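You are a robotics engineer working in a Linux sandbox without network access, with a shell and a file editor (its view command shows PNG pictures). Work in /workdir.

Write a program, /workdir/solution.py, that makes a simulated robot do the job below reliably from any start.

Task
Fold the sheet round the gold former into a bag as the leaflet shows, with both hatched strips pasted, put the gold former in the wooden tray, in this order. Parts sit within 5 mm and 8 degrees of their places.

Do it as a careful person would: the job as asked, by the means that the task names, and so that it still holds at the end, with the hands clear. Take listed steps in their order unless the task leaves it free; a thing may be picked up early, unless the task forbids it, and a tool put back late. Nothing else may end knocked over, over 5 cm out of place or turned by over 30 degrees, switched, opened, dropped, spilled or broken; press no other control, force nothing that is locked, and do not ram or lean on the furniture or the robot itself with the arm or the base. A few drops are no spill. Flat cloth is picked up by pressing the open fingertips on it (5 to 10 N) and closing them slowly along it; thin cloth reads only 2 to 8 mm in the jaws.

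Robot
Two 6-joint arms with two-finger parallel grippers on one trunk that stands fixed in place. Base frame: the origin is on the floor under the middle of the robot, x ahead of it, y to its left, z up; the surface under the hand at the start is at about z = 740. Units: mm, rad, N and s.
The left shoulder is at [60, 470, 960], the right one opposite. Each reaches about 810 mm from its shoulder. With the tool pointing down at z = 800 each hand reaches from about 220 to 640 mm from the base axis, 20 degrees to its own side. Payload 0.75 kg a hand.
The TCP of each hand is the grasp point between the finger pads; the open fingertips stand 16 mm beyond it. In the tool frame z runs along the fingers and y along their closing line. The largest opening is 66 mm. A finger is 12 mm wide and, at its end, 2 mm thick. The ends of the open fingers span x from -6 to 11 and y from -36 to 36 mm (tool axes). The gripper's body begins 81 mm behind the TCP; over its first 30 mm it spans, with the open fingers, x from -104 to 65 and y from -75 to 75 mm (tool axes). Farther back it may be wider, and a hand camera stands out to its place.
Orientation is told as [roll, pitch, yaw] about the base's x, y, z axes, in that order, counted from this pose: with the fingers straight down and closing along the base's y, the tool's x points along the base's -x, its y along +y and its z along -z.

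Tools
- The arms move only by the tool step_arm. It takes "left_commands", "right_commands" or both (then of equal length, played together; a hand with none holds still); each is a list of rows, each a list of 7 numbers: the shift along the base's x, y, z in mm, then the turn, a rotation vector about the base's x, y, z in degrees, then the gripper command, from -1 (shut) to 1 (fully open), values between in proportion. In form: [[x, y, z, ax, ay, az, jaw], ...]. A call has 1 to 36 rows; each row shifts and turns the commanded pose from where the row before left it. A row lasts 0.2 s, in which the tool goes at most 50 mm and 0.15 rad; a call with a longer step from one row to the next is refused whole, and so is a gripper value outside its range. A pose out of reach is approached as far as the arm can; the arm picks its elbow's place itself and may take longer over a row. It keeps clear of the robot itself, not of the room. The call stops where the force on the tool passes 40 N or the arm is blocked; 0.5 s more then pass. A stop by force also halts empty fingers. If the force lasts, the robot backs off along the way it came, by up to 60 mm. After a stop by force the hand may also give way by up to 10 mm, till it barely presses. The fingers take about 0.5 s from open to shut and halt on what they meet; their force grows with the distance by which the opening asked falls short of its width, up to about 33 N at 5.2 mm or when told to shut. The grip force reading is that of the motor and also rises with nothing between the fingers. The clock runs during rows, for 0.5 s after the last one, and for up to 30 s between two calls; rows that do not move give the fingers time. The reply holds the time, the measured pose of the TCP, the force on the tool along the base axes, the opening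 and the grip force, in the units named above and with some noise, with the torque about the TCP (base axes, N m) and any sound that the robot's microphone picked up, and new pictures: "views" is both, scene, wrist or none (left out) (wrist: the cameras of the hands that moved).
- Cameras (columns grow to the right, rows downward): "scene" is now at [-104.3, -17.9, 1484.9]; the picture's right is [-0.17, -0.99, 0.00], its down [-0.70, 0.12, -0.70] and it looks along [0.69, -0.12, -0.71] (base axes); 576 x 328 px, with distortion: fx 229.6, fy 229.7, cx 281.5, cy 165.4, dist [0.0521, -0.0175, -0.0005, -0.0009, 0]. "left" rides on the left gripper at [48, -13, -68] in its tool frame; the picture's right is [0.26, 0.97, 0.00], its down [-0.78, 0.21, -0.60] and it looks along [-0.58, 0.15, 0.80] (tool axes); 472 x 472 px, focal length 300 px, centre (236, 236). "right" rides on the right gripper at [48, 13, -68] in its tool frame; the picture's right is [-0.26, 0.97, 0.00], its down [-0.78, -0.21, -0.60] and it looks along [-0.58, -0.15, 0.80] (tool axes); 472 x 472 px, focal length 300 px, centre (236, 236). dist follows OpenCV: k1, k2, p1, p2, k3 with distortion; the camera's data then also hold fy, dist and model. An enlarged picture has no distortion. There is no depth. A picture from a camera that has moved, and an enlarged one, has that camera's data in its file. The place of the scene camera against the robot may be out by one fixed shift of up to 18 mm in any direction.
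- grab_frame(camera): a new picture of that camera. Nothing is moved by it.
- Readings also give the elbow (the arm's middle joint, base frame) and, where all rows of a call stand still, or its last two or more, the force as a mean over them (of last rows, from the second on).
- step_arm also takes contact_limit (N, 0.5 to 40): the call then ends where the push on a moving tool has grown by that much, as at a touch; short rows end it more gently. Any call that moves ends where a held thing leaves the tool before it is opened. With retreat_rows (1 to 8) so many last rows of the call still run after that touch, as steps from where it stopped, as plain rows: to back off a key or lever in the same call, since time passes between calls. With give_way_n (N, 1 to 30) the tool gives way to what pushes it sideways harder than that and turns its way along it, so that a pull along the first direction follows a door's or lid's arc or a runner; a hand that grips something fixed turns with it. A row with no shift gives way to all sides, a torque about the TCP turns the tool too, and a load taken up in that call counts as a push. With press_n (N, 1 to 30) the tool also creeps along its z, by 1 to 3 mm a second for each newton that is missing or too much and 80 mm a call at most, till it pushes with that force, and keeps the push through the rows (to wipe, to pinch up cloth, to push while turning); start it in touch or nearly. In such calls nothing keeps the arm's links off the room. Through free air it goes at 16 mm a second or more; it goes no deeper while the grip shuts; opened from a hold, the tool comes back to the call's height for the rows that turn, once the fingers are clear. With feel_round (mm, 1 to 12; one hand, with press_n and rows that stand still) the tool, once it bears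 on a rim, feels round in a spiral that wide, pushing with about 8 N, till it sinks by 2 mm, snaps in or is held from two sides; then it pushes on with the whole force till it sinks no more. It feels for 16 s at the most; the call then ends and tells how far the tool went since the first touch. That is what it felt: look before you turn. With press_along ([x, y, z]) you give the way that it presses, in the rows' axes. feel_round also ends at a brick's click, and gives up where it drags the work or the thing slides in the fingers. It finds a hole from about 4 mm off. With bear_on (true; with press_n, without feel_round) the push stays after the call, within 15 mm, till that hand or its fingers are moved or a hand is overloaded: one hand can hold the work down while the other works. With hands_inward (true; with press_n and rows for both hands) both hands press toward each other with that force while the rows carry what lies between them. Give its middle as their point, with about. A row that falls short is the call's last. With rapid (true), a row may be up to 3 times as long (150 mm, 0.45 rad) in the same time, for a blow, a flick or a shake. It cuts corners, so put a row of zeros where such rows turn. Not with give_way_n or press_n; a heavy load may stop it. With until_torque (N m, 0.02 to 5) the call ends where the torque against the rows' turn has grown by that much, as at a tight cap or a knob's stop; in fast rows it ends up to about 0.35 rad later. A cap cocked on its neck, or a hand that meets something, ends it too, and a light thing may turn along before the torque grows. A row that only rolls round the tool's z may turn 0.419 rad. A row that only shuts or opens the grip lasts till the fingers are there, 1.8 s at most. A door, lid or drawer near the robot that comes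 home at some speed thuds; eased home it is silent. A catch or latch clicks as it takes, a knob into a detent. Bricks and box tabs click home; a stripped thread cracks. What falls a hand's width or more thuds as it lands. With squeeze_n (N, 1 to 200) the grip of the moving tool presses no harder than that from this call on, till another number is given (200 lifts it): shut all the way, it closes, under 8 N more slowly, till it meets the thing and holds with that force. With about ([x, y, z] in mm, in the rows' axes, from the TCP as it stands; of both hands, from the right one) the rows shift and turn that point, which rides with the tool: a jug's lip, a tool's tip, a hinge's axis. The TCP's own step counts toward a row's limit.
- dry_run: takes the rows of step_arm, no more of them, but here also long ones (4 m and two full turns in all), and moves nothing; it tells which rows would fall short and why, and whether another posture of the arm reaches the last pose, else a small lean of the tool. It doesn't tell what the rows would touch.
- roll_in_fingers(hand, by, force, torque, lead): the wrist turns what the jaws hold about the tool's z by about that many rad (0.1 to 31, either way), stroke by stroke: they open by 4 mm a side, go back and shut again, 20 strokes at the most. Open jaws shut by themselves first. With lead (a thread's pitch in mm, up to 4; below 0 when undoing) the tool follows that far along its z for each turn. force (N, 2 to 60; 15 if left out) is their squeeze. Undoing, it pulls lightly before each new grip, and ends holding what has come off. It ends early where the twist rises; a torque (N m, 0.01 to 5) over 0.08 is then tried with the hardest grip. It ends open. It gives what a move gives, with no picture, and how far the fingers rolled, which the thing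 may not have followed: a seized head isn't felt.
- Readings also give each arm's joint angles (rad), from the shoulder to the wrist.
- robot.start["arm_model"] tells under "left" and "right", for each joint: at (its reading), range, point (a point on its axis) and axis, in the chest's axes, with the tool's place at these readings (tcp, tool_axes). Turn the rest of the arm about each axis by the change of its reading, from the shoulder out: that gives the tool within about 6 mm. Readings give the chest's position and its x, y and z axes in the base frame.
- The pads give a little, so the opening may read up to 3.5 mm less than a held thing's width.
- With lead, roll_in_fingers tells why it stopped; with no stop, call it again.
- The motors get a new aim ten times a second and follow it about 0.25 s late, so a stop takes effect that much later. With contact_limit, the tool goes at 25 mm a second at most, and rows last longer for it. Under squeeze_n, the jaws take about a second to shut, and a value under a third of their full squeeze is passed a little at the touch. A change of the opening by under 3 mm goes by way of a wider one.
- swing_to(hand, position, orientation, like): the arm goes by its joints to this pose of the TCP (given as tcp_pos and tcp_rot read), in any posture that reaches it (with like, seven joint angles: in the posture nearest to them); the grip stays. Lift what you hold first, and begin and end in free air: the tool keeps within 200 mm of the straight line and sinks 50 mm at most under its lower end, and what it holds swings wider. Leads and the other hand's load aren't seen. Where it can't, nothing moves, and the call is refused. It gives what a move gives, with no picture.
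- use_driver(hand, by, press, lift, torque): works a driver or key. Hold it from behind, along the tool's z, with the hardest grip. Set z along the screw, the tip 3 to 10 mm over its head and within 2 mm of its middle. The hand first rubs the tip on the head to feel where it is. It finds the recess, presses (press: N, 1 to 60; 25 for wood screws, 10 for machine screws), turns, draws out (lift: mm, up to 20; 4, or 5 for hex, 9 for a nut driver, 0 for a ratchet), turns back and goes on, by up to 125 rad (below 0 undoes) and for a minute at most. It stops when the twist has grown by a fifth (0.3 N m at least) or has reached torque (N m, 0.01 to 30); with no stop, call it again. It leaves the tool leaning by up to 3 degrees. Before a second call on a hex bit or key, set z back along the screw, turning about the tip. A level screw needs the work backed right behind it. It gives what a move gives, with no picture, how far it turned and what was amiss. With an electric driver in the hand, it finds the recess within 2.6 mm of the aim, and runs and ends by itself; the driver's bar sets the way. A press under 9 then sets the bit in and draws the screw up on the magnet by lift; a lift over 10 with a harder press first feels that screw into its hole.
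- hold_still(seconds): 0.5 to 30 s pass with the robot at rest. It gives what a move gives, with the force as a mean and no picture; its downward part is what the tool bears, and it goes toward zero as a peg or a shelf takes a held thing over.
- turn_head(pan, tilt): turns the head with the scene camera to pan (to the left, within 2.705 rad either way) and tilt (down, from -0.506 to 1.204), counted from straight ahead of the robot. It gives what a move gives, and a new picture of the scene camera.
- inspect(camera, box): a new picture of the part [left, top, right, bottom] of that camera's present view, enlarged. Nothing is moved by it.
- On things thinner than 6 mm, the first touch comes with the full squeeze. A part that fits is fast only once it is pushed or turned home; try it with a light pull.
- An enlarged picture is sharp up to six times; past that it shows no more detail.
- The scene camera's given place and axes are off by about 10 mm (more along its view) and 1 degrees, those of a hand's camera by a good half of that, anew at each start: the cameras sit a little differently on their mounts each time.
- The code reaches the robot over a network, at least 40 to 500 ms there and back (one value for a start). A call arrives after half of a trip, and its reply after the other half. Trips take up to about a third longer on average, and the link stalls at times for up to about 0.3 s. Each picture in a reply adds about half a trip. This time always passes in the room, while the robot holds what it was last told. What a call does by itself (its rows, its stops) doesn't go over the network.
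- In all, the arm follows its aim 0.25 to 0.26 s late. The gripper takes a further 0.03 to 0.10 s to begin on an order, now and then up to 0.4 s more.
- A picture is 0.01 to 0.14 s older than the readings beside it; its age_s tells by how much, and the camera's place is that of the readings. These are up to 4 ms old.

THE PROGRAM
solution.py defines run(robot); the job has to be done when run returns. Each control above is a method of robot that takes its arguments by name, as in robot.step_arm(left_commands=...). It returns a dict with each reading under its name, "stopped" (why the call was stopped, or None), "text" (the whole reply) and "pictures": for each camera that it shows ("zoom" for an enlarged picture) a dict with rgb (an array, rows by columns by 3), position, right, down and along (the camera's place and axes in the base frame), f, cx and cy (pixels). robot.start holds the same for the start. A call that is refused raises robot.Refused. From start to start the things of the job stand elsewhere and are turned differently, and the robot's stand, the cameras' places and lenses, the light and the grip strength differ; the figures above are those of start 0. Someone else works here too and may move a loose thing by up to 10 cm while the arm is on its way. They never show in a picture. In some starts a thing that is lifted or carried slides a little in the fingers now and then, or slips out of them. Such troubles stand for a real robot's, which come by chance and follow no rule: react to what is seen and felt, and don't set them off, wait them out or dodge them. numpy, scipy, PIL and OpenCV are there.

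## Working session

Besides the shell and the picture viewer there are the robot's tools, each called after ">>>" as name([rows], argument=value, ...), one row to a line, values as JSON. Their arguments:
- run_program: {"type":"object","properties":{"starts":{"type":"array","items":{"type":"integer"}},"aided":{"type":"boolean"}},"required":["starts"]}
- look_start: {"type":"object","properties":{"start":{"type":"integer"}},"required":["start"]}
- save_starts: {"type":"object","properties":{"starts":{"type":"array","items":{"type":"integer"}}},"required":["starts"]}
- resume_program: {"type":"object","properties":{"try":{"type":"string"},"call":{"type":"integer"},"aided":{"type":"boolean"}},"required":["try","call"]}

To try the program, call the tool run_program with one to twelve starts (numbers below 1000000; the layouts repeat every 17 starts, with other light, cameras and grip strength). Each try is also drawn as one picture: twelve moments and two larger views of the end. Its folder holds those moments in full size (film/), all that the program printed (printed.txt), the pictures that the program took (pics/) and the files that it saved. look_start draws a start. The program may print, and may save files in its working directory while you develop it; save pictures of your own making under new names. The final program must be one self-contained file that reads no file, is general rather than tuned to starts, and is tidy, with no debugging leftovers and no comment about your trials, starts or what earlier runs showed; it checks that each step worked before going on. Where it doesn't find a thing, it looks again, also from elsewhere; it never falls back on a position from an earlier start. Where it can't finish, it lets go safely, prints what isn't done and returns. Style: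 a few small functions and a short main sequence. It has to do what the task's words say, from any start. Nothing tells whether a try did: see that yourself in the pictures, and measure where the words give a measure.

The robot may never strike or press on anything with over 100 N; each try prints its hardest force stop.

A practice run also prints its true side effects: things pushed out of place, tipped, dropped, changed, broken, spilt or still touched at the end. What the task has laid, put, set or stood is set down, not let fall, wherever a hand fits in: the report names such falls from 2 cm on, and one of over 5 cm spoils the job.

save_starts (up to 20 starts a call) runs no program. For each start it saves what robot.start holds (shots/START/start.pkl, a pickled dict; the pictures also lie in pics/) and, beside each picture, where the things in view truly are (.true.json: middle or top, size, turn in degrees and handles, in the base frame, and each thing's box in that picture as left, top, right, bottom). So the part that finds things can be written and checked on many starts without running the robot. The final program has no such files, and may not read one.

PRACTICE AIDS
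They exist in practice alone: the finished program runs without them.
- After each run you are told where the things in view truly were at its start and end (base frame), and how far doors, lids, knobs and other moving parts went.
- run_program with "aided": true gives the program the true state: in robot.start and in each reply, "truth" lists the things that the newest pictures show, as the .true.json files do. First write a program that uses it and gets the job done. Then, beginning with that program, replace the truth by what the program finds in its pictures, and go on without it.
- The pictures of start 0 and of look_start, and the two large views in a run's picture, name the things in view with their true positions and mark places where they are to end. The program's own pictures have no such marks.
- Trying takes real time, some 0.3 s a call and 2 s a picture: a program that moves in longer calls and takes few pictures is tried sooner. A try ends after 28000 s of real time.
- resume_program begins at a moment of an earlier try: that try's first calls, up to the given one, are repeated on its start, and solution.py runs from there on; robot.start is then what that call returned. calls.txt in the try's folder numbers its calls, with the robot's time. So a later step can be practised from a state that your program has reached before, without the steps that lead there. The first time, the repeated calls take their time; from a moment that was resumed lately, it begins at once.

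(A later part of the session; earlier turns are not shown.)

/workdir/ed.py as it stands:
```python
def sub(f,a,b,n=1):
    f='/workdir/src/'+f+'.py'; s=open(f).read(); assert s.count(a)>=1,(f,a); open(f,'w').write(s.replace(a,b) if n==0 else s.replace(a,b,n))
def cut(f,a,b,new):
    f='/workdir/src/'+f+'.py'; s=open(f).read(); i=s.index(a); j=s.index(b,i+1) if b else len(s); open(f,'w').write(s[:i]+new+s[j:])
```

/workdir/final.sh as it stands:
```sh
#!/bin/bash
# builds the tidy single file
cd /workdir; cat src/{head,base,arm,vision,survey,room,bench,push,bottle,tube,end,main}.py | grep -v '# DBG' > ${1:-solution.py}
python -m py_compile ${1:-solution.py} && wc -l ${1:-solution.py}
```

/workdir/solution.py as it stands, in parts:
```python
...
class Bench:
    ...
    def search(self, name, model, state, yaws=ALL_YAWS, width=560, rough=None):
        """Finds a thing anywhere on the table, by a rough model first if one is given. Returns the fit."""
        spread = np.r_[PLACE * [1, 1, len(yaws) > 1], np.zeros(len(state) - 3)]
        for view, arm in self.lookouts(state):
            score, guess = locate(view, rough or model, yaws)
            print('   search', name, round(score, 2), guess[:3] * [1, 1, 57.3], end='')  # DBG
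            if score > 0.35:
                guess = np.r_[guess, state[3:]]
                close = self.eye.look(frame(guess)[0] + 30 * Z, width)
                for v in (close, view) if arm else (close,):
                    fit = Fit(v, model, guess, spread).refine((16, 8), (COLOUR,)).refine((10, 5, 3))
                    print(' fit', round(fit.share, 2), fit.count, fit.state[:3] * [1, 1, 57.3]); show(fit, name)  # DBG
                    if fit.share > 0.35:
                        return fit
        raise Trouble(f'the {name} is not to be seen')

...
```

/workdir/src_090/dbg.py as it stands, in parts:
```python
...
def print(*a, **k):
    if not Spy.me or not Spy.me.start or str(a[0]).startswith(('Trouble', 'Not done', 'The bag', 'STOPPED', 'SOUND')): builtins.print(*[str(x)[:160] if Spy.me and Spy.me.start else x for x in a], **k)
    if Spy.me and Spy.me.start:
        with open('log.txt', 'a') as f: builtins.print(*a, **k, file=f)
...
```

```bash
cd /workdir && cat runs/08*/log.txt runs/09*/log.txt 2>/dev/null | grep '^   search' | python3 -c "
import sys,re,collections
d=collections.defaultdict(list)
for l in sys.stdin:
    m=re.match(r'\s+search (\w+) ([\d.]+).* fit ([\d.]+) (\d+)',l)
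    if m: d[m[1]].append((int(m[4]),float(m[3]),float(m[2])))
for k,v in d.items():
    v.sort(); print(k,len(v),v[:8],v[len(v)//2]); v.sort(key=lambda a:a[1]); print('   by share',v[:8])
"; cat src/survey.py src/room.py
```

```text
former 39 [(90, 0.88, 0.93), (92, 0.98, 0.91), (93, 0.99, 0.92), (94, 1.0, 0.93), (95, 0.91, 0.92), (95, 1.0, 0.93), (95, 1.0, 0.93), (96, 1.0, 0.92)] (103, 1.0, 0.93)
   by share [(90, 0.88, 0.93), (95, 0.91, 0.92), (92, 0.98, 0.91), (93, 0.99, 0.92), (102, 0.99, 0.93), (102, 0.99, 0.93), (103, 0.99, 0.93), (104, 0.99, 0.94)]
tray 79 [(55, 0.42, 0.95), (63, 0.51, 0.92), (82, 0.66, 0.94), (85, 0.76, 0.95), (90, 0.85, 0.94), (92, 0.78, 0.93), (92, 0.84, 0.93), (93, 0.79, 0.94)] (109, 1.0, 0.97)
   by share [(55, 0.42, 0.95), (63, 0.51, 0.92), (82, 0.66, 0.94), (85, 0.76, 0.95), (92, 0.78, 0.93), (93, 0.79, 0.94), (98, 0.8, 0.92), (105, 0.8, 0.96)]
holder 73 [(40, 0.42, 0.82), (42, 0.45, 0.93), (47, 0.48, 0.71), (49, 0.51, 0.73), (52, 0.59, 0.87), (53, 0.6, 0.85), (54, 0.61, 0.85), (55, 0.58, 0.84)] (61, 0.65, 0.91)
   by share [(40, 0.42, 0.82), (42, 0.45, 0.93), (47, 0.48, 0.71), (49, 0.51, 0.73), (55, 0.58, 0.84), (52, 0.59, 0.87), (53, 0.6, 0.85), (57, 0.6, 0.89)]
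sheet 173 [(33, 0.09, 0.37), (34, 0.09, 0.39), (38, 0.1, 0.42), (42, 0.11, 0.4), (56, 0.14, 0.4), (57, 0.15, 0.39), (59, 0.15, 0.41), (61, 0.16, 0.4)] (183, 0.72, 0.76)
   by share [(33, 0.09, 0.37), (34, 0.09, 0.39), (38, 0.1, 0.42), (42, 0.11, 0.4), (56, 0.14, 0.4), (57, 0.15, 0.39), (59, 0.15, 0.41), (61, 0.16, 0.4)]


# ---------------------------------------------------------------- finding things, and tying cameras and arms together

class Eye:
    """The scene camera, turned to the table once. It gives enlarged pictures round a place."""

    def __init__(self, robot):
        self.robot = robot
        self.picture = robot.turn_head(pan=0.2, tilt=0.9)['pictures']['scene']
        self.whole = View(self.picture)
        self.errors = np.zeros(6)

    def camera(self, _, errors):
        return self.whole.pos + errors[3:], rot(errors[:3]) @ self.whole.axes

    def look(self, place, width):
        whole, (pos, axes) = self.whole, self.camera(None, self.errors)
        n = (whole.project(place, pos, axes) - whole.centre) / whole.f
        k1, k2 = self.picture.get('dist', (0, 0))[:2]
        size = np.array(whole.light.shape[::-1])
        half = size / 2 * np.clip(width * whole.f / ((place - pos) @ axes[:, 2]) / size[0], 1 / 6, 1)
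        middle = np.clip(whole.centre + whole.f * n * (1 + k1 * (n @ n) + k2 * (n @ n) ** 2), half, size - half)
        reply = self.robot.inspect(camera='scene', box=[int(k) for k in np.r_[middle - half, middle + half]])
        view = View(reply['pictures']['zoom'])
        view.pos, view.axes = pos, axes
        return view


def locate(view, model, yaws):
    """How well (0 to 1) the image of a model on the table can cover a patch of its colour, and where."""
    mask = (view.gold if model.colour == GOLD else view.wood).astype(np.uint8)
    mask = cv2.morphologyEx(cv2.morphologyEx(mask, cv2.MORPH_OPEN, np.ones((2, 2))), cv2.MORPH_CLOSE, np.ones((3, 3)))
    count, labels, stats, middles = cv2.connectedComponentsWithStats(mask)
    best = 0.0, np.zeros(3)
    for k in range(1, count):
        target = view.on_level(middles[k], TABLE + 25)[:2]
        if stats[k, cv2.CC_STAT_AREA] < 80 or not (190 < target[0] < 720 and -520 < target[1] < 700):
            continue
        patch = labels == k
        for yaw in yaws:
            trial = np.r_[target, yaw]
            for _ in range(2):
                m = cv2.moments((paint(view, model, trial) == model.colour).astype(np.uint8))
                if m['m00']:
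                    trial[:2] += target - view.on_level(np.array([m['m10'], m['m01']]) / m['m00'], TABLE + 25)[:2]
            image = paint(view, model, trial)
            right = np.where(image == model.colour, patch, (image == WOOD) & view.wood)
            score = np.count_nonzero(right) / np.count_nonzero(patch | (image != WHITE))
            if score > best[0]:
                best = score, trial
    return best


class Survey:
    """Finds the errors of arms and cameras from sightings of the work, which lies still at each of its stations."""
    ARM = np.r_[0.03, 0.03, 0.03, 0.045, 0.05, 0.08, 0.0015, [0.008] * 3, [7.0] * 3]
    EYE = np.r_[[0.015] * 3, [12.0] * 3]
    NOISE = np.r_[[0.0015] * 3, [0.3] * 3]

    def __init__(self, rig, eye):
        self.parts = {rig.left: np.arange(13), rig.right: np.arange(13, 26), eye: np.arange(26, 32)}
        self.spread = np.r_[self.ARM, self.ARM, self.EYE]
        self.prior, self.x = np.zeros(32), np.zeros(32)
        self.sightings = []
        self.solve()

    @property
    def station(self):
        return self.x[-3:].copy()

    def new_station(self, state, spread):
        self.prior, self.x = np.r_[self.prior, state[:3]], np.r_[self.x, state[:3]]
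        self.spread = np.r_[self.spread, spread]

    def add(self, carrier, q, fit):
        """Takes in a fit of the work, or of the fingers, that had only the camera free."""
        doubt = np.linalg.inv(fit.information[-6:, -6:] + 1e-6 * np.eye(6)) + np.diag(self.NOISE ** 2)
        weight = np.linalg.cholesky(np.linalg.inv(doubt)).T
        used = np.r_[self.parts[carrier], np.arange(-3, 0) + len(self.x)]
        state = fit.state if fit.model is WORK else None
        self.sightings.append((used, partial(self.miss, carrier, q, state, *fit.camera(), fit.pivot, weight)))
        self.solve()

    @staticmethod
    def miss(carrier, q, state, pos, axes, pivot, weight, x):
        p, r = carrier.camera(q, x[:-3])
        if state is not None:
            turn = rz(state[YAW] - x[-1])
            p, r = turn @ (p - [x[-3], x[-2], 0]) + [state[X], state[Y], 0], turn @ r
        turn = axes @ r.T
        return weight @ np.r_[rotvec(turn), pos + turn @ (pivot - p) - pivot]

    def solve(self):
        for _ in range(2):
            matrix, pull = np.eye(len(self.x)), (self.prior - self.x) / self.spread
            for used, miss in self.sightings:
                m = miss(self.x[used])
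                slope = np.array([miss(self.x[used] + s) - m for s in np.diag(1e-3 * self.spread[used])]) * 1e3
                trust = 1 / (1 + m @ m / 20)
                matrix[np.ix_(used, used)] += trust * slope @ slope.T
                pull[used] -= trust * slope @ m
            self.x += np.linalg.solve(matrix, pull) * self.spread
        for carrier, used in self.parts.items():
            carrier.errors = self.x[used]


def sight_work(view, state, turn, shift, pivot=None):
    """Fits the camera to the work at a known state, from a rough start if need be."""
    fits = [Fit(view, WORK, state, 0, turn, shift, pivot).refine((16, 8), (COLOUR,)).refine((8, 5, 3))]
    for reaches in ((12, 6), (40, 20, 10)):
        if fits[-1].share < 0.8:
            fit = Fit(view, WORK, state, 0, turn, shift, pivot).centre_on(view.gold, [WORK.corners(state)[:8]], 80)
            fits.append(fit.refine(reaches, (COLOUR,)).refine((12, 6, 4, 3)))
    return max(fits, key=lambda f: f.share)


def sight_fingers(arm, pictures):
    """Fits the hand camera to the open fingers, which stay sharp in the mean of several pictures."""
    view = View(dict(pictures[0], rgb=np.mean([p['rgb'] for p in pictures], 0).astype(np.uint8)))
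    view.pos, view.axes = arm.camera(None, arm.errors)
    view.tint, view.dark = -0.7 * np.exp(view.light), np.zeros_like(view.dark)
    fits = [Fit(view, FINGERS, np.zeros(3), 0, 0.004, 6, np.zeros(3)).refine(reaches)
            for reaches in ((45, 20, 10, 5), (16, 8, 5))]
    return max(fits, key=lambda f: f.count)


# ---------------------------------------------------------------- keeping clear

OPEN = 66.0
HAND_BODY = np.vstack([box((-18, 25), np.linspace(-76, 76, 7), (-73, -100)),
                       box((45, 65), (-25, 0, 25), (-66, -111)),
                       box((-115, -85, -55), (-25, 0, 25), (-93, -140)),
                       box((-30, 30), (0,), (-130, -165, -200, -230)),
                       box((-15, 15), (-28, 28), (-130, -165, -200, -230))])
FINGER_BODY = np.vstack([box((-4, 10), (1,), (16,)), box((-7, 12), (5,), (7,)), box((-9, 15), (9,), (-1,)),
                         box((-12, 17), (3, 13), (-10,)), box((-26, 31), (6, 27), (-45,))])
DECK_FRONT, DECK_TOP = 180.0, 842.0
HOLDER_INSET = 220.0  # how far the holder stands behind the table's front edge


def hand_points(jaw):
    finger = FINGER_BODY + [0, jaw / 2, 0]
    return np.vstack([finger, finger * [1, -1, 1], HAND_BODY])


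def carried(pose, points):
    """Points that ride with a pose, or with each of an array of poses."""
    return pose[0][..., None, :] + points @ np.swapaxes(pose[1], -1, -2)


def frame(station):
    """The pose of a thing that lies on the table at x, y and yaw."""
    return station[..., :3] * [1, 1, 0] + TABLE * Z, rz(station[..., YAW])


def outside(*gaps):
    """Distance from a body, given how far each point lies beyond each of its bounds."""
    gaps = np.array(gaps)
    return np.sqrt((np.maximum(gaps, 0) ** 2).sum(0)) + np.minimum(gaps.max(0), 0)


class Way:
    """The poses that one point of a hand runs through in the base frame, with the jaws at some opening."""

    def __init__(self, places, turns, jaw, point):
        self.places, self.turns, self.jaw, self.point = places, turns, jaw, point

    def __getitem__(self, part):
        return Way(self.places[part], self.turns[part], self.jaw, self.point)

    def __add__(self, shift):
        return Way(self.places + shift, self.turns, self.jaw, self.point)

    def poses(self):
        return zip(self.places, self.turns)


class Stroke:
    """A way in the axes of the work. Heading, tilt and roll hold for all of its places, or are given for each."""

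    def __init__(self, places, heading, tilt, roll=0, jaw=OPEN, point=TIP):
        self.places, self.jaw, self.point = np.array(places, float), jaw, np.array(point, float)
        self.turns = np.broadcast_to(hand(heading, tilt, roll), (len(self.places), 3, 3))

    def at(self, station):
        base = frame(station)
        return Way(carried(base, self.places), base[1][..., None, :, :] @ self.turns, self.jaw, self.point)

    def riding(self, stations):
        """The way at the first of a row of stations, whose end then goes along with the work to the others."""
        way = self.at(stations)
        return Way(np.concatenate([way.places[..., 0, :-1, :], way.places[..., -1, :]], -2),
                   np.concatenate([way.turns[..., 0, :-1, :, :], way.turns[..., -1, :, :]], -3), self.jaw, self.point)


class Room:
    """What stands round the work: holder with bottle, tray, the leaflet and other things at the back."""

    def __init__(self):
        self.holder = self.tray = np.array([-500.0, 0, 0])  # out of the way until they have been seen
        self.seat = self.holder  # where the left hand has found the bottle in the holder
        self.back = 540.0

    def gaps(self, points, floor=5):
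        """Distance of each point from the nearest of these things, with the tray filled up to floor."""
        x, y, z = np.moveaxis(points - TABLE * Z, -1, 0)
        across = np.hypot(x - self.holder[0], y - self.holder[1])
        local = np.abs((points[..., :2] - self.tray[:2]) @ rz(self.tray[2])[:2, :2])
        rim = outside(local[..., 0] - 142, local[..., 1] - 72)
        return np.min([outside(across - 40, z - 7), outside(across - 29, z - 74), outside(across - 22, z - 144),
                       outside(np.abs(rim) - 3, z - 20), outside(rim, z - floor),
                       outside(self.back + 0.3 * z - x, -60 - y, z - 280), outside(self.back + 130 - x, z - 180),
                       outside(x - DECK_FRONT, z + TABLE - DECK_TOP)], axis=0)

    def hand_gap(self, arm, q, jaw):
        """Distance of a hand from these things and from the robot's deck, and of its body from the table."""
        shape = hand_points(jaw)
        points, read = carried(arm.pose(q, TCP), shape), carried(forward(arm.side, q), shape)
        deck = outside(read[..., 0] - DECK_FRONT, read[..., 2] - DECK_TOP)
        table = np.where(shape[:, 2] < -50, points[..., 2] - TABLE, np.inf)
        return np.min([self.gaps(points), deck, table], axis=(0, -1))

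    def rate(self, arm, way, bend):
        """How comfortably (mm of room, the joints' leeway counted alike) an arm gets as far as each pose of a way."""
        q = arm.solve(way.places, way.turns, way.point, bend)
        smooth = np.logical_and.accumulate((np.abs(np.diff(q, axis=-2, prepend=q[..., :1, :])) < 1.6).all(-1), -1)
        room, q = np.full(smooth.shape, -99.0), q[smooth]
        room[smooth] = np.minimum(100 * leeway(q), self.hand_gap(arm, q, way.jaw))
        return np.minimum.accumulate(room, -1)

    def best(self, arm, strokes, stations):
        """The room that an arm has for the best of several strokes, at each of an array of stations of the work."""
        return np.max([self.rate(arm, s.at(stations), bend)[..., -1] for s in strokes for bend in (1, -1)], 0)

    def inset(self, point, stations):
        """How far a point of the work lies behind the table's front edge."""
        return carried(frame(stations), np.array([point]))[..., 0, X] - self.holder[X] + HOLDER_INSET

    def clearance(self, shape, stations):
        gaps = self.gaps(carried(frame(stations), shape), floor=20)
        return np.minimum(gaps.min(-1), self.inset((15, 0, 0), stations) - 35)


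def raised(arm, q, height):
    """The posture q with its wrist lifted to a height, and drawn in where it would be out of reach."""
    wrist = links(arm.side, q)[1] - SHOULDER[arm.side]
    wrist[2] = max(wrist[2], height - SHOULDER[arm.side][2])
    far = np.linalg.norm(wrist[:2])
    wrist[:2] *= np.clip(far, 240, np.sqrt(560 ** 2 - wrist[2] ** 2)) / far
    return np.r_[inverse(arm.side, SHOULDER[arm.side] + wrist - HAND * Z, DOWN)[:3], q[3:]]
```

```bash
cd /workdir && cat src/bottle.py src/tube.py
```

```text
# ---------------------------------------------------------------- the paste bottle

BOTTLE_RADIUS, BAND_TO_NOZZLE = 19.2, 101.0


def thickest_patch(mask):
    """Pixels (column, row) of the patch of a mask that has the largest solid core."""
    labels = cv2.connectedComponents(cv2.morphologyEx(mask.astype(np.uint8), cv2.MORPH_OPEN, np.ones((3, 3))))[1]
    core = labels[cv2.erode(mask.astype(np.uint8), np.ones((4, 4))) > 0]
    return np.argwhere(labels == (np.bincount(core).argmax() if len(core) else -1))[:, ::-1]


def sight_band(view, axis):
    """Middle of the bottle's blue band, by its width, and the bottle's direction, by its slant."""
    pixels = thickest_patch(view.blue)
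    if len(pixels) < 150:
        raise Trouble('the paste bottle is not to be seen')
    rays = view.ray(pixels)
    for _ in range(4):
        ahead = unit(np.cross(np.cross(axis, rays.mean(0)), axis))
        aside = np.cross(axis, ahead)
        angle = np.arctan2(rays @ aside, rays @ ahead)
        middle, far = (angle.max() + angle.min()) / 2, BOTTLE_RADIUS / np.sin(np.ptp(angle) / 2)
        centre = view.pos + far * (ahead * np.cos(middle) + aside * np.sin(middle))
        depth = np.sqrt(np.abs(BOTTLE_RADIUS ** 2 - (far * np.sin(angle - middle)) ** 2))
        reach = (far * np.cos(angle - middle) - depth) / np.hypot(rays @ aside, rays @ ahead)
        points = (view.pos + rays * reach[:, None] - centre)[depth > 7]
        terms = np.c_[np.ones(len(points)), points @ ahead, points @ aside]
        along, a, b = np.linalg.lstsq(terms, points @ axis, rcond=None)[0]
        centre, axis = centre + along * axis, unit(axis - a * ahead - b * aside)
    return centre, axis


def strip(state, name, along, across=0.0):
    """A point of a hatched strip in the sheet's axes: along and across run from -1 to 1."""
    along, across = np.asarray(along, float)[..., None], np.asarray(across, float)[..., None]
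    if name == 'side':
        root, outward, _ = WORK.wing(state, -1)[1]
        return root + (50.6 + 8.1 * across) * outward + (2.7 + 69 * along) * U
    root, outward = WORK.bottom(state, 0), WORK.bottom(state, 1) - WORK.bottom(state, 0)
    return root + (31.4 + 9 * across) * outward + 26 * along * [0, 1, 0]


def bare_spots(bench, name):
    """The places at which a strip is bluer all the way across than the paper beside it: there no paste hides it."""
    along, beside = (np.linspace(-0.88, 0.88, 16), -1.7) if name == 'side' else (np.linspace(-0.7, 0.7, 5), 1.45)
    view = bench.eye.look(bench.at(*strip(bench.work, name, 0)), 400)
    fit = Fit(view, WORK, bench.work, 0, 0.001, 2).refine((6, 3))
    nearby = along[:, None, None] + np.linspace(-1, 1, 15) / len(along)
    points = strip(bench.work, name, nearby, np.r_[beside, np.linspace(-0.7, 0.7, 15)][:, None])
    pixels = view.project(WORK.place(bench.work, points), *fit.camera())
    yellow, seen = view.sample(view.yellow, pixels).mean(2), view.sample(view.dark, pixels).mean((1, 2)) < 0.1
    blue = yellow[:, :1] - yellow[:, 1:]
    print('   blue', (100 * blue.min(1)).round(), (100 * blue.max(1)).round(), seen * 1); show(fit, 'paste')  # DBG
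    return along[seen & (blue.min(1) > 0.35 * np.median(blue.max(1)) + 0.003)]


class Bottle:
    """The paste bottle in the left hand, from its holder and back."""
    GRIP_LEVEL, BAND_LEVEL, REST_LEVEL, CARRY_LEVEL, LEAN = TABLE + 104, TABLE + 114, TABLE + 18, TABLE + 95, 30
    ASIDE = (-40, -20, -60, -5)  # headings off the arm's plane, which keep the wrist from going straight
    NOZZLE = (GRIP_LEVEL - REST_LEVEL) * -Z @ hand(0, LEAN)

    def __init__(self, bench):
        self.bench, self.arm = bench, bench.left
        self.home = self.heading = self.nozzle = self.axis = None

    def take(self):
        bench, arm = self.bench, self.arm
        place = np.r_[bench.room.holder[:2], self.GRIP_LEVEL]
        turns = hand(arm.bearing(place) + self.ASIDE, self.LEAN)
        ways = [Way(place - [[55], [0]] * r[:, 2], np.array([r, r]), OPEN, TCP) for r in turns]
        r = turns[bench.approach(arm, ways, bends=(1,))]
        view = bench.hand_view(arm)
        band = view.on_level(view.project(sight_band(view, -Z)[0]), self.BAND_LEVEL)
        print('   band', band)  # DBG
        if np.linalg.norm(band[:2] - place[:2]) > 36:
            raise Trouble('the paste bottle is not in its holder')
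        bench.move(arm, (np.r_[band[:2], self.GRIP_LEVEL], r), point=TCP, within=2)
        bench.grip(arm, 0)
        self.heading, self.nozzle, self.axis = self.facing(), self.NOZZLE, unit(self.NOZZLE)
        self.watch()
        if np.linalg.norm((self.standing() - bench.room.seat)[:2]) > 9:
            bench.room.seat = self.standing()
        self.home = bench.room.seat

    def standing(self):
        """Where the bottle's shoulder is, seen from above, and the level of its nozzle."""
        shoulder, nozzle = carried(self.arm.pose(point=TCP), np.array([self.nozzle - 32 * self.axis, self.nozzle]))
        return np.r_[shoulder[:2], nozzle[2]]

    def watch(self):
        """Looks how the bottle lies in the fingers now. Returns how far (mm) its nozzle has slid."""
        band, axis = sight_band(self.bench.hand_view(self.arm, on_tool=True), self.axis)
        if self.arm.width < 25 or np.linalg.norm(np.cross(band, axis)) > 20:
            raise Trouble('the paste bottle is not in the hand')
        before, self.nozzle, self.axis = self.nozzle, band + BAND_TO_NOZZLE * axis, axis
        t = self.bench.robot.truth.get('paste bottle'); print('   nozzle', self.nozzle, self.axis * 57, self.standing(), t['centre'] if t else '')  # DBG
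        return np.linalg.norm(self.nozzle - before)

    def carry(self, *places, heading, **options):
        """Takes the nozzle through places with the bottle upright."""
        self.bench.move(self.arm, *[(p, upright(heading, self.axis)) for p in places], point=self.nozzle, **options)

    def facing(self):
        ahead = self.arm.pose()[1][:, 2]
        return np.degrees(np.arctan2(ahead[1], ahead[0]))

    def lift(self):
        for _ in range(3):
            place = self.arm.pose(point=self.nozzle)[0]
            if place[2] < self.CARRY_LEVEL - 9:
                self.carry(np.r_[place[:2], self.CARRY_LEVEL], heading=self.facing(), free=False)
                self.watch()

    def fly(self, place, heading):
        self.lift()
        self.carry(np.r_[place[:2], self.CARRY_LEVEL], heading=heading, step=16)
        self.watch()

    def hover(self, place, heading):
        for _ in range(3):
            self.carry(place, heading=heading, within=1.5)
            if self.watch() < 2.5:
                break

    def draw(self, ends):
        rooms = np.minimum(line_rooms(self.bench, ends, self.nozzle, self.axis), 22)
        heading = self.arm.bearing(ends.mean(0)) + self.ASIDE[rooms.argmax()]
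        self.fly(ends[0], heading)
        self.bench.confirm(WORK, self.bench.work, within=10 if self.bench.brace else 5)
        self.hover(ends[0] + 15 * Z, heading)
        self.carry(*ends, ends[1] + 15 * Z, heading=heading, step=4, free=False)
        self.fly(self.home, self.heading)

    def lower(self, seat):
        """Takes the bottle down to a seat, in stages that end just past the holder's rim and past the ring in there.

        What the arm misses by above the rim is made up for. Tells whether the bottle went all the way.
        """
        lead = np.zeros(3)
        self.carry(seat + 44 * Z, heading=self.heading, free=False)
        for height, slack in ((34, 7), (24, 7), (13.5, 2.4), (6.5, 2.4), (1, 5)):
            with suppress(Trouble):
                self.carry(seat + height * Z + lead, heading=self.heading, step=4.5, free=False)
            self.watch()
            miss = self.standing() - seat - height * Z
            print('    stage', height, miss, lead, seat - self.home)  # DBG
            if miss[2] > slack:
                return False
            lead -= 0.7 * miss * (height > 20)
        return True

    def put_back(self):
        """Lowers the bottle into its holder. Each place where it sticks makes others likelier to be the middle."""
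        bench, arm = self.bench, self.arm
        self.watch()
        if np.linalg.norm((self.standing() - self.home)[:2]) > 15:
            self.fly(self.home, self.heading)
        self.hover(self.home + 62 * Z, self.heading)
        seats = self.home + box(np.linspace(-6, 6, 25), np.linspace(-6, 6, 25), (0,))
        odds = np.exp(-((seats - self.home) ** 2).sum(1) / 10)
        for _ in range(12):
            if self.lower(seats[(goes_in(seats, seats) @ odds).argmax()]):
                break
            odds *= 1 - goes_in([self.standing()], seats)[0]
        bench.grip(arm, OPEN)
        p, r = arm.pose()
        bench.move(arm, (p + 70 * Z - 20 * r[:, 2], r), step=14)
        print('   back', bench.robot.grab_frame(camera='left') and bench.robot.truth.get('paste bottle'))  # DBG


def goes_in(places, middles):
    """The chance that the bottle, at each of some places, goes into a holder at each of some middles."""
    return np.interp(cdist(np.array(places)[:, :2], middles[:, :2]), (1.5, 3.5), (0.85, 0))


def upright(heading, axis):
    """The hand's orientation in which a bottle that lies along this axis of the tool hangs straight down."""
    return hand(heading, np.degrees(np.arctan2(axis[0], axis[2])))


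def line_rooms(bench, ends, nozzle=Bottle.NOZZLE, axis=Bottle.NOZZLE):
    """The room for bringing the nozzle down, drawing it between two ends and lifting it, for each heading."""
    bearing, above = bench.left.bearing(ends.mean(-2, keepdims=True)), ends * [1, 1, 0] + Bottle.CARRY_LEVEL * Z
    places = np.concatenate([above[..., :1, :], ends, above[..., 1:, :]], -2)
    ways = [Way(places, upright(bearing + aside, axis), 2 * BOTTLE_RADIUS, nozzle) for aside in Bottle.ASIDE]
    return np.array([bench.room.rate(bench.left, way, 1)[..., -1] for way in ways])


def paste_room(bench, name, stations):
    """Some room is kept in hand for the way in which the bottle will come to lie in the fingers."""
    return line_rooms(bench, carried(frame(stations), strip(FLAT, name, (-1, 1)))).max(0) - 8


def paste(bench, name):
    """Draws paste along a strip, and again a little lower and to one side wherever none has been laid."""
    bottle, bare = Bottle(bench), np.array([-1.0, 1.0])
    bench.find_holder()
    bottle.take()
    try:
        bottle.lift()
        if np.linalg.norm(bottle.nozzle - Bottle.NOZZLE) > 22:
            raise Trouble('the paste bottle has slid in the fingers')
        for depth, across in zip((1, 3, 5), (0, 0.55, -0.55) if name == 'side' else (0.2, -0.35, 0.65)):
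            span = np.clip([bare.max() + 0.3, bare.min() - 0.4], -1.04 if name == 'side' else -1.12, 1)
            bottle.draw(WORK.place(bench.work, strip(bench.work, name, span, across) - depth * Z))
            bare = bare_spots(bench, name)
            if not len(bare):
                break
    finally:
        bottle.put_back()
    if len(bare) > 2:
        raise Trouble(f'the {name} strip takes no paste')


# ---------------------------------------------------------------- the tube: sides up, left back down, right back on top

def blade(roll):
    """The tip of the lower finger of an open hand that is rolled by a quarter turn."""
    return 3, 34.3 * np.sign(roll), 16


def wing_stroke(sign, keys, roll=0):
    """A stroke across the left (1) or right (-1) wing. A key is a distance from the middle, a height and a tilt."""
    v, z, tilt = np.transpose(keys)
    return Stroke(np.c_[0 * v, sign * v - 0.6, z], -90 * sign, tilt, roll, OPEN, blade(roll) if roll else TIP)


def scoops(sign):
    keys = ((168, 60, 25), (165, 16, 25), (140, 12, 25), (125, 25, 30), (100, 42, 36), (75, 48, 42), (51, 43, 47),
            (105, 48, 38), (142, 62, 30))
    return [wing_stroke(sign, keys, roll) for roll in (90, -90)]


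def side_stroke(sign):
    return wing_stroke(sign, ((147, 100, 32), (143, 52, 34), (118, 68, 44), (86, 76, 52), (54, 44, 55)))


def back_stroke(sign):
    keys = ((60, 50), (56, 86), (33, 76), (27, 57)) if sign > 0 else ((60, 50), (56, 94), (15, 84), (0, 58))
    return wing_stroke(sign, [(v, z, 55) for v, z in keys])


def wing_room(bench, arm, strokes, stations):
    """The room that an arm has for some strokes on the wing that lies on its side."""
    signs, room = wing_of(arm, stations), np.zeros(len(stations))
    for sign in set(signs):
        room[signs == sign] = bench.room.best(arm, strokes(sign), stations[signs == sign])
    return room


def wing_of(arm, station):
    return -SENSE[arm.side] * np.sign(np.cos(station[..., YAW]))


def tube_needs(bench):
    needs = [lambda s: 100 * (np.abs(np.cos(s[:, YAW])) - 0.65), lambda s: s[:, X] - 318,
             lambda s: 3 * bench.room.clearance(footprint(FLAT), s), partial(paste_room, bench, 'side')]
    for strokes in (lambda sign: [side_stroke(sign)], lambda sign: [back_stroke(sign)], scoops):
        needs += [partial(wing_room, bench, arm, strokes) for arm in bench.arms]
    return needs


def together(bench, ways, part, **options):
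    paths = {arm: arm.line(*way[part].poses(), point=way.point, step=6) for arm, way in ways.items()}
    bench.rig.play(paths, **options)


def start_both(bench, strokes):
    ways = {}
    for arm in bench.arms:
        options = [stroke.at(bench.work) for stroke in strokes(wing_of(arm, bench.work))]
        ways[arm] = options[bench.approach(arm, options)]
    return ways


def raise_wings(bench):
    """Both hands scoop the wings up at once, so that their pushes on the work cancel."""
    ways = start_both(bench, scoops)
    bench.confirm(WORK, bench.work)
    together(bench, ways, slice(1, 2))
    together(bench, ways, slice(2, -2), free=False)
    bench.robot.hold_still(seconds=5)
    together(bench, ways, slice(-2, None), free=False)
    tell(bench, 'released')  # DBG
    bench.work[[L_SIDE, R_SIDE, L_BACK, R_BACK]] = np.radians([48, 48, 8, 8])


def find_mouth(bench):
    """How far along the former its top is covered by paper."""
    view, u = bench.eye.look(bench.at(0, 0, 25), 400), np.arange(-77, 92)
    pixels = view.project(WORK.place(bench.work, box(u, (-30, 0, 30), (50,)).reshape(-1, 3, 3)))
    paper = 1 - 2 * view.sample(view.gold, pixels) - view.sample(view.dark, pixels)
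    print('   mouth', u[np.cumsum(paper.mean(1)).argmax()])  # DBG
    return u[np.cumsum(paper.mean(1)).argmax()]


def fold_tube(bench):
    ways = start_both(bench, lambda sign: [side_stroke(sign)])
    bench.confirm(WORK, bench.work)
    together(bench, ways, slice(1, None), free=False)
    arms = sorted(bench.arms, key=lambda a: -wing_of(a, bench.work))
    for arm, force in zip(arms, (4, 7)):
        bench.follow(arm, back_stroke(wing_of(arm, bench.work)).at(bench.work), step=6, free=False)
        arm.push = -force * Z
        bench.rig.play({arm: [arm.aim]}, free=False, ease=False)
    bench.robot.hold_still(seconds=6)
    bench.work[[L_SIDE, R_SIDE, L_BACK, R_BACK]] = np.pi / 2
    for arm in arms:
        bench.lift(arm, 0, 25 * wing_of(arm, bench.work), 30)
    bench.park()
    if find_mouth(bench) < 40:
        bench.work[[L_SIDE, R_SIDE, L_BACK, R_BACK]] = np.radians(48)
        raise Trouble('the seam has sprung open')
```

```bash
cd /workdir && cat src/end.py
```

```text
# ---------------------------------------------------------------- the tube's end: tucks in, points down, bottom up

END = np.array([-80.0, 0, 25])
BRACES = [Stroke([(126, 0, 80), (126, 0, 27)], 180, tilt, 180, 55, TCP) for tilt in (33, 27)]


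class Brace:
    """The right hand holds the former by its handle. Its readings tell where the work yields to."""

    def __init__(self, bench, model):
        self.bench, self.arm = bench, bench.right
        take_handle(bench, self.arm, [stroke.at(bench.work) for stroke in BRACES], model, bench.work)
        p, r = self.arm.pose(point=TCP)
        self.marks = (WORK.place(bench.work, [END, (126, 0, 25)]) - p) @ r
        self.posture, self.rise = self.arm.aim, 0.0
        self.against(None, 0)

    def track(self):
        if self.arm.width < 20:
            raise Trouble('the handle has slipped out of the fingers')
        end, handle = carried(self.arm.pose(point=TCP), self.marks)
        u = unit((handle - end)[:2])
        self.bench.work[:3] = *end[:2] - END[0] * u, np.arctan2(u[1], u[0])
        self.rise = np.clip(handle[2] - TABLE - 26, 0, 4)

    def against(self, way, force, down=0.0, **options):
        """Runs a way of the left hand that pushes along the former with this force, while the right one answers it."""
        bench, left = self.bench, self.bench.left
        left.push, self.arm.push = bench.toward(force, 0, -down), bench.toward(-0.9 * force, 0, -3 - 2 * self.rise)
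        path = left.line(*way.poses(), point=way.point, **options) if way else [left.aim]
        bench.rig.play({left: path, self.arm: [self.posture]}, free=False, ease=not (force or down))
        self.track()

    def slide(self, distance, force=0.0, down=0.0):
        """Moves the former along its length, while the left hand stands."""
        p, r = self.arm.pose(self.posture, TCP)
        self.posture = self.arm.line((p + self.bench.toward(distance, 0, 0), r), point=TCP)[-1]
        self.against(None, force, down)


def take_handle(bench, arm, ways, model, state):
    """Shuts a hand on the former's handle at the second pose of one of the ways."""
    way = ways[bench.approach(arm, ways)]
    bench.confirm(model, state)
    bench.follow(arm, way[1:2], within=1.5)
    if not 22 < bench.grip(arm, 0) < 33:
        raise Trouble('the hand has missed the handle')


def flap_strokes(flap, roll, shift):
    """The blade lays a flap over by its far end, bears on it close to its crease, and draws back for a look."""
    s, heading, tilt, view = 1 if flap in (L_TUCK, L_POINT) else -1, 0, 55, (-138, 0, 24)
    if flap in (L_TUCK, R_TUCK):
        lay = [(-130, 0, 66), (-101, 68, 66), (-101, 68, 24), (-98.5, 43, 24), (-90, 35, 24), (-83, 32, 24),
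               (-100, 43, 24)]
        crease, heading, tilt = [(u, 45.5 + shift, 24) for u in (-92, -80, -78, -102)], -8 * s, 50
    elif flap in (L_POINT, R_POINT):
        lay = [(-130, 0, 64), (-112, 25, 64), (-100, 25, 62), (-98, 25, 50), (-92, 25, 45)]
        crease = [(u, 25, 46.2 - 0.65 * s - shift) for u in (-88, -81.5, -79.5, -104)]
    else:
        lay = [(-142, 0, 35), (-142, 0, 15), (-140, 0, 3), (-118, 0, 3), (-114, 0, 14), (-104, 0, 25)]
        crease, view = [(u, 0, 31) for u in (-93, -83, -81, -105)], (-130, 40 * np.sign(roll), 50)
    places = np.array(lay + crease + [(-126, 0.6 * crease[3][1], crease[3][2] + 6), view]) * [1, s, 1]
    return Stroke(places, np.r_[[0] * len(lay), [heading] * 3, 0, 0, 0], tilt, roll, OPEN, blade(roll))


def blade_reach(roll):
    """The outermost poses of all strokes at the tube's end."""
    keys = np.array([(-130, 0, 66, 0, 55), (-101, 68, 24, 0, 50), (-80, 45, 24, -8, 50), (-126, 27, 30, 0, 50),
                     (-140, 0, 3, 0, 55), (-130, 40 * np.sign(roll), 50, 0, 55), (-126, -27, 30, 0, 50),
                     (-101, -68, 24, 0, 50), (-80, -45, 24, 8, 50), (-80, -25, 47, 0, 55)])
    return Stroke(keys[:, :3], keys[:, 3], keys[:, 4], roll, OPEN, blade(roll))


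BLADE_ROLLS = (-90, 90)
# For each flap the force that sets it, and the least angle (degrees) at which it must stay.
PRESSES = {L_TUCK: (17, 63), R_TUCK: (17, 63), L_POINT: (21, 63), R_POINT: (23, 63), BOTTOM: (14, 80)}
ATTEMPTS = ((0, 0), (2, 2), (3.5, 3), (-1.5, 4))  # shift across the crease, and added force


def hooks(start, end, v):
    """One finger of the open hand comes down on the former behind the bag's mouth; the other stays above the bag."""
    keys = (start - 12, 78), (start, 60), (start, 48), (end - 15, 48)
    places = [(u, v, z) for u, z in keys]
    return [Stroke(places, heading, tilt, -12, OPEN, (8, -33.4, 16)) for heading, tilt in ((80, 45), (72, 38))]


def end_needs(bench):
    def in_sight(stations):
        sight = bench.eye.whole.pos - carried(frame(stations), END[None])[:, 0]
        return 3 * (23 - 41 * (sight * frame(stations)[1][..., 0]).sum(1) / sight[:, 2])
    room, lane = bench.room, np.vstack([footprint(bench.work), box((-255, -190), (-51, 51), (1, 50))])
    return [lambda s: 100 * (-np.sin(s[:, YAW]) - 0.5), lambda s: s[:, X] - 318, in_sight,
            lambda s: 3 * room.clearance(lane, s), lambda s: 0.5 * room.inset((-185, -75, 0), s),
            partial(room.best, bench.right, BRACES), partial(room.best, bench.left, hooks(87, -86, -25)),
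            partial(room.best, bench.left, [*map(blade_reach, BLADE_ROLLS)]), partial(paste_room, bench, 'bottom')]


def fold_flap(bench, flap, roll, shift, force):
    """Folds one flap of the end and returns the angle (degrees) at which it stays."""
    stroke, left, brace = flap_strokes(flap, roll, shift), bench.left, bench.brace
    bench.follow(left, stroke.at(bench.work)[:3], step=12, within=1.5)
    bench.follow(left, stroke.at(bench.work)[3:-6], step=5, free=False)
    brace.track()
    way = stroke.at(bench.work)
    bench.follow(left, way[-6:-4], step=5, free=False, ease=False)
    brace.against(way[-4:-3], force, down=2)
    print('   tip', (left.pose(point=np.array(blade(roll)))[0] - bench.at(0, 0, 0)) @ rz(bench.work[YAW]), 'end z', carried(brace.arm.pose(point=TCP), brace.marks)[:, 2] - 765, 'F', left.force @ rz(bench.work[YAW]), brace.arm.force @ rz(bench.work[YAW]), shift, force)  # DBG
    if flap == BOTTOM:
        bench.robot.hold_still(seconds=6)
    brace.against(way[-3:-2], 0)
    bench.follow(left, stroke.at(bench.work)[-2:])
    bench.work[flap] = np.radians(84)
    if flap == BOTTOM:
        bench.work[[L_TUCK, R_TUCK, L_POINT, R_POINT, BOTTOM]] = np.pi / 2
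    fit = Fit(bench.hand_view(left), WORK, bench.work, 0, 0.02, 4, bench.at(*END)).refine((16, 8, 5, 3))
    bench.work[flap] = fit.scan(flap, np.radians(np.arange(0, 91 if flap == BOTTOM else 85, 6)))
    show(fit, f'flap{flap}'); tell(bench, f'seen {57.3 * bench.work[flap]:.0f}')  # DBG
    return np.degrees(bench.work[flap])


def fold_flaps(bench, flaps):
    """Folds those of some flaps that still stand open, in their order, each again and harder if it springs back."""
    roll = BLADE_ROLLS[bench.approach(bench.left, [blade_reach(roll).at(bench.work) for roll in BLADE_ROLLS])]
    for flap in flaps:
        force, enough = PRESSES[flap]
        angles = (fold_flap(bench, flap, roll, shift, force + more) for shift, more in ATTEMPTS)
        if np.degrees(bench.work[flap]) <= enough and not any(angle > enough for angle in angles):
            raise Trouble('a flap springs back')
    bench.park(bench.left)


def close_bottom(bench):
    """The bottom strip is pasted only now, so that its paste is fresh when the flap comes up."""
    paste(bench, 'bottom')
    fold_flaps(bench, [BOTTOM])


class Hook:
    """A fingertip of the left hand that rests on the former's top, behind the bag's mouth."""

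    def __init__(self, bench, start, end, v):
        self.bench, self.arm, self.brace, self.end = bench, bench.left, bench.brace, end
        ways = [stroke.at(bench.work) for stroke in hooks(start, end, v)]
        way = ways[bench.approach(self.arm, ways)]
        self.way = way[2:3]
        bench.follow(self.arm, way[1:2], within=1.5)
        bench.follow(self.arm, self.way, step=4, free=False, ease=False)
        self.brace.against(self.way, 0, down=4)
        self.way.places[0, 2] = self.tip()[2]

    def tip(self):
        return self.arm.pose(point=self.way.point)[0]

    def along(self, place):
        return (place - self.bench.at(0, 0, 0)) @ self.bench.toward(*U)

    def log(self):  # DBG
        bench, brace = self.bench, self.brace; F = rz(bench.work[YAW]); print('   ', round(self.along(self.way.places[0])), (self.tip() - bench.at(0, 0, 0)) @ F, carried(brace.arm.pose(point=TCP), brace.marks)[:, 2] - 765, self.arm.force @ F, brace.arm.force @ F, bench.work[:3] * [1, 1, 57.3])  # DBG
    def drive(self):
        """Drives the mouth before it, and tells whether it got to its end.

        Both arms are led by a force that grows as the fingertip lags; else they would rise, and the bag would jam.
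        """
        lag = 0
        with suppress(Trouble):
            while self.along(self.tip()) > self.end and lag < 24:
                self.way, force = self.way + self.bench.toward(-6, 0, 0), 11 + np.clip(lag, 0, 11)
                down = np.interp(self.along(self.way.places[0]), (-50, 0), (4 + 0.4 * force, 4))
                self.brace.against(self.way, -force, down, step=4)
                lag = self.along(self.tip()) - self.along(self.way.places[0])
                self.log()  # DBG
        return self.along(self.tip()) <= self.end

    def strip(self):
        """Holds the bag back while the last of the former is drawn out; a pushing arm would fling it away."""
        self.arm.aim = self.arm.q
        with suppress(Trouble):
            for _ in range(12):
                if self.along(self.tip()) > -82:
                    self.brace.slide(4, -12, down=9)
                    self.log()  # DBG

    def leave(self):
        back = self.tip() + self.bench.toward(5, 0, 0)
        self.brace.against(Way(back + [0 * Z, 20 * Z], self.way.turns[[0, 0]], OPEN, self.way.point), 0)
        tell(self.bench, 'off', self.way.point)  # DBG


def make_room(bench):
    """Slides the work away from what stands behind the handle, as far as the arm reaches and the bag will have room."""
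    with suppress(Trouble):
        for _ in range(6):
            shapes = HANDLE, box((-232,), (-51, 0, 51), (1,))
            behind, ahead = (bench.room.clearance(shape, bench.work[:3]) for shape in shapes)
            print('   room', behind, ahead)  # DBG
            if behind - 32 < min(ahead - 5, 0):
                bench.brace.slide(-5)


def push_bag_off(bench):
    """The push begins beside the right hand and ends on the middle line, where it does not cock the bag."""
    for _ in range(9):
        bench.park(bench.left)
        mouth = find_mouth(bench)
        if mouth < -72:
            return
        make_room(bench)
        hook = Hook(bench, min(mouth + 5, 88), 58, -25) if mouth > 58 else Hook(bench, mouth + 8, -60, 0)
        if hook.drive() and mouth <= 58:
            hook.strip()
        hook.leave()
    raise Trouble('the bag does not come off the former')


# ---------------------------------------------------------------- the former into the tray

def handle_grip(u, heading, tilt, roll):
    """Down to the handle and up with it. The former's far end is raised more, as it may droop in the fingers."""
    return Stroke([(u, 0, z) for z in (80, 34, 68)], heading, tilt + np.r_[0, 0, 5 if heading else -5], roll, 55, TCP)


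GRIPS = [handle_grip(u, heading, tilt, roll) for tilt in (10, 20, 0, 27, 35)
         for u, heading, roll in ((110, 180, 0), (115, 180, 180), (120, 0, 0)) if heading or tilt < 25]
MIDDLE = 33.7  # of the former with its handle, along u
PAD = np.array([3.0, 0, 6])  # what is held turns about this point of the tool
EXTRA_HEIGHTS = np.array([0, 40, 80, 120])


def carry_ways(start, end):
    """Ways that take the former by the handle and carry it from one station to another, turning late or early."""
    share = np.r_[np.linspace(0, 1, 19), 1]
    a, b = (s[:2] + MIDDLE * rz(s[YAW])[:2, 0] for s in (start, end))
    for lateness in (2, 1, 0.6):
        yaws = start[YAW] + wrap(end[YAW] - start[YAW]) * share ** lateness
        stations = np.c_[a + np.outer(share, b - a) - MIDDLE * rz(yaws)[:, :2, 0], yaws]
        for stroke in GRIPS:
            way, last = stroke.riding(stations), stroke.at(end)
            way.places[-1], way.turns[-1] = last.places[1] + 4 * Z, last.turns[1]
            yield way


def best_carry(bench, start, ends):
    """Merit, arm, way and end of the best carry to one of some stations: it has room, and can be taken higher."""
    def merit(arm, way):
        room = bench.room.rate(arm, way + EXTRA_HEIGHTS[:, None, None] * Z, 1)[:, -1]
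        return min(room[0], 5) + 0.5 * np.sum(room[1:] > 0)
    options = [(arm, way, end) for end in ends for way in carry_ways(start, end) for arm in bench.arms[::-1]]
    return max(((merit(*o[:2]), *o) for o in options), key=lambda o: o[0])


def headroom(bench, arm, block, may_slide):
    """How far the former, whose corners lay so in the tool's axes when it was gripped, now hangs above the table."""
    def hanging(slide, droop):
        return carried((p - slide * Z, r @ ry(droop)), block)

    def support(slide, droop):
        return votes[silhouette(view, hanging(slide, droop))].sum() - 8 * slide - 600 * abs(droop)
    p, r = arm.pose(point=PAD)
    view = bench.eye.look(p + r @ block.mean(0), 640)
    votes = np.where(view.gold, 1, np.where(view.dark | bench.hands_in(view), 0, -1))
    slide, droop = max(product(range(0, 25, 4), np.radians(np.arange(-54, 55, 1.5))), key=lambda o: support(*o))
    t = bench.robot.truth.get('gold former'); print('   hang', slide, round(droop * 57.3), round(support(slide, droop)), round(carried((p - slide * Z, r @ ry(droop)), block)[:, 2].min() - TABLE), t and (t['tilt'], t['foot_top_z'][0] - 740), p); np.savez_compressed(f'v{bench.robot.n}_hang.npz', rgb=view.rgb, position=view.pos, right=view.axes[:, 0], down=view.axes[:, 1], along=view.axes[:, 2], f=view.f, cx=view.centre[0] + .5, cy=view.centre[1] + .5, state=np.vstack([p, r, block]))  # DBG
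    if arm.width < 20 or slide > may_slide:
        raise Trouble('the former has slipped in the fingers')
    return hanging(slide, droop)[:, 2].min() - TABLE


def carry_former(bench, former, ends):
    """Carries the former in short legs, and the higher the more it droops. On trouble it goes back to its place."""
    _, arm, way, end = best_carry(bench, former, ends)
    take_handle(bench, arm, [way], FORMER, former)
    p, r = arm.pose(point=PAD)
    block, passed, extra = (FORMER.corners(bench.confirm(FORMER, former, within=16).state)[:8] - p) @ r, 3, 0
    try:
        for stop in range(3, len(way.places), 3):
            bench.follow(arm, way[passed - 1:stop] + extra * Z, step=12)
            passed = stop
            while (lack := 32 - headroom(bench, arm, block, may_slide=9 + stop)) > 0 and extra < EXTRA_HEIGHTS[-1]:
                bench.follow(arm, way[stop - 1:stop] + (extra + lack + 6) * Z)
                extra += lack + 6
        bench.confirm_tray()
    except Trouble:
        bench.follow(arm, way[passed - 1:1:-1] + extra * Z, free=False)
        bench.follow(arm, way[1:2] + 8 * Z, step=4, free=False)
        raise
    bench.follow(arm, way[-1:], step=4, free=False)
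    bench.grip(arm, 50)
    bench.park()
    bench.confirm(FORMER, end, within=18)


def put_former_in_tray(bench):
    """Where no hand can go all the way, the former is first set down at a better place."""
    tray, former = bench.room.tray, bench.search('former', FORMER, bench.work[:3]).state
    ends = [np.r_[tray[:2] - MIDDLE * rz(yaw)[:2, 0], yaw] for yaw in (tray[YAW] + np.pi, tray[YAW])]
    if best_carry(bench, former, ends)[0] < 3:
        stops = former + box((0, -50, 50), (-30, -70, 0), (0, -0.4, 0.4))
        shape = np.vstack([box(np.linspace(-77, 93, 6), (-49, 49), (1,)), HANDLE])
        stop = max(stops[bench.room.clearance(shape, stops) > 12], default=former,
                   key=lambda s: min(best_carry(bench, former, [s])[0], best_carry(bench, s, ends)[0]))
        carry_former(bench, former, [stop])
        former = bench.search('former', FORMER, stop).state
    carry_former(bench, former, ends)
```

```bash
cd /workdir && python - <<'E'
from ed import *
sub('bench',"                    if fit.share > 0.35:\n                        return fit","                    if fit.share > (0.35 if v is close else 0.55):\n                        return fit")
E
./final.sh && python unused.py solution.py; awk 'length>120' solution.py; cp solution.py final_C.py; rm -rf src_096; cp -r src src_096
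```

```text
1943 solution.py
def run 1936
undefined []
```

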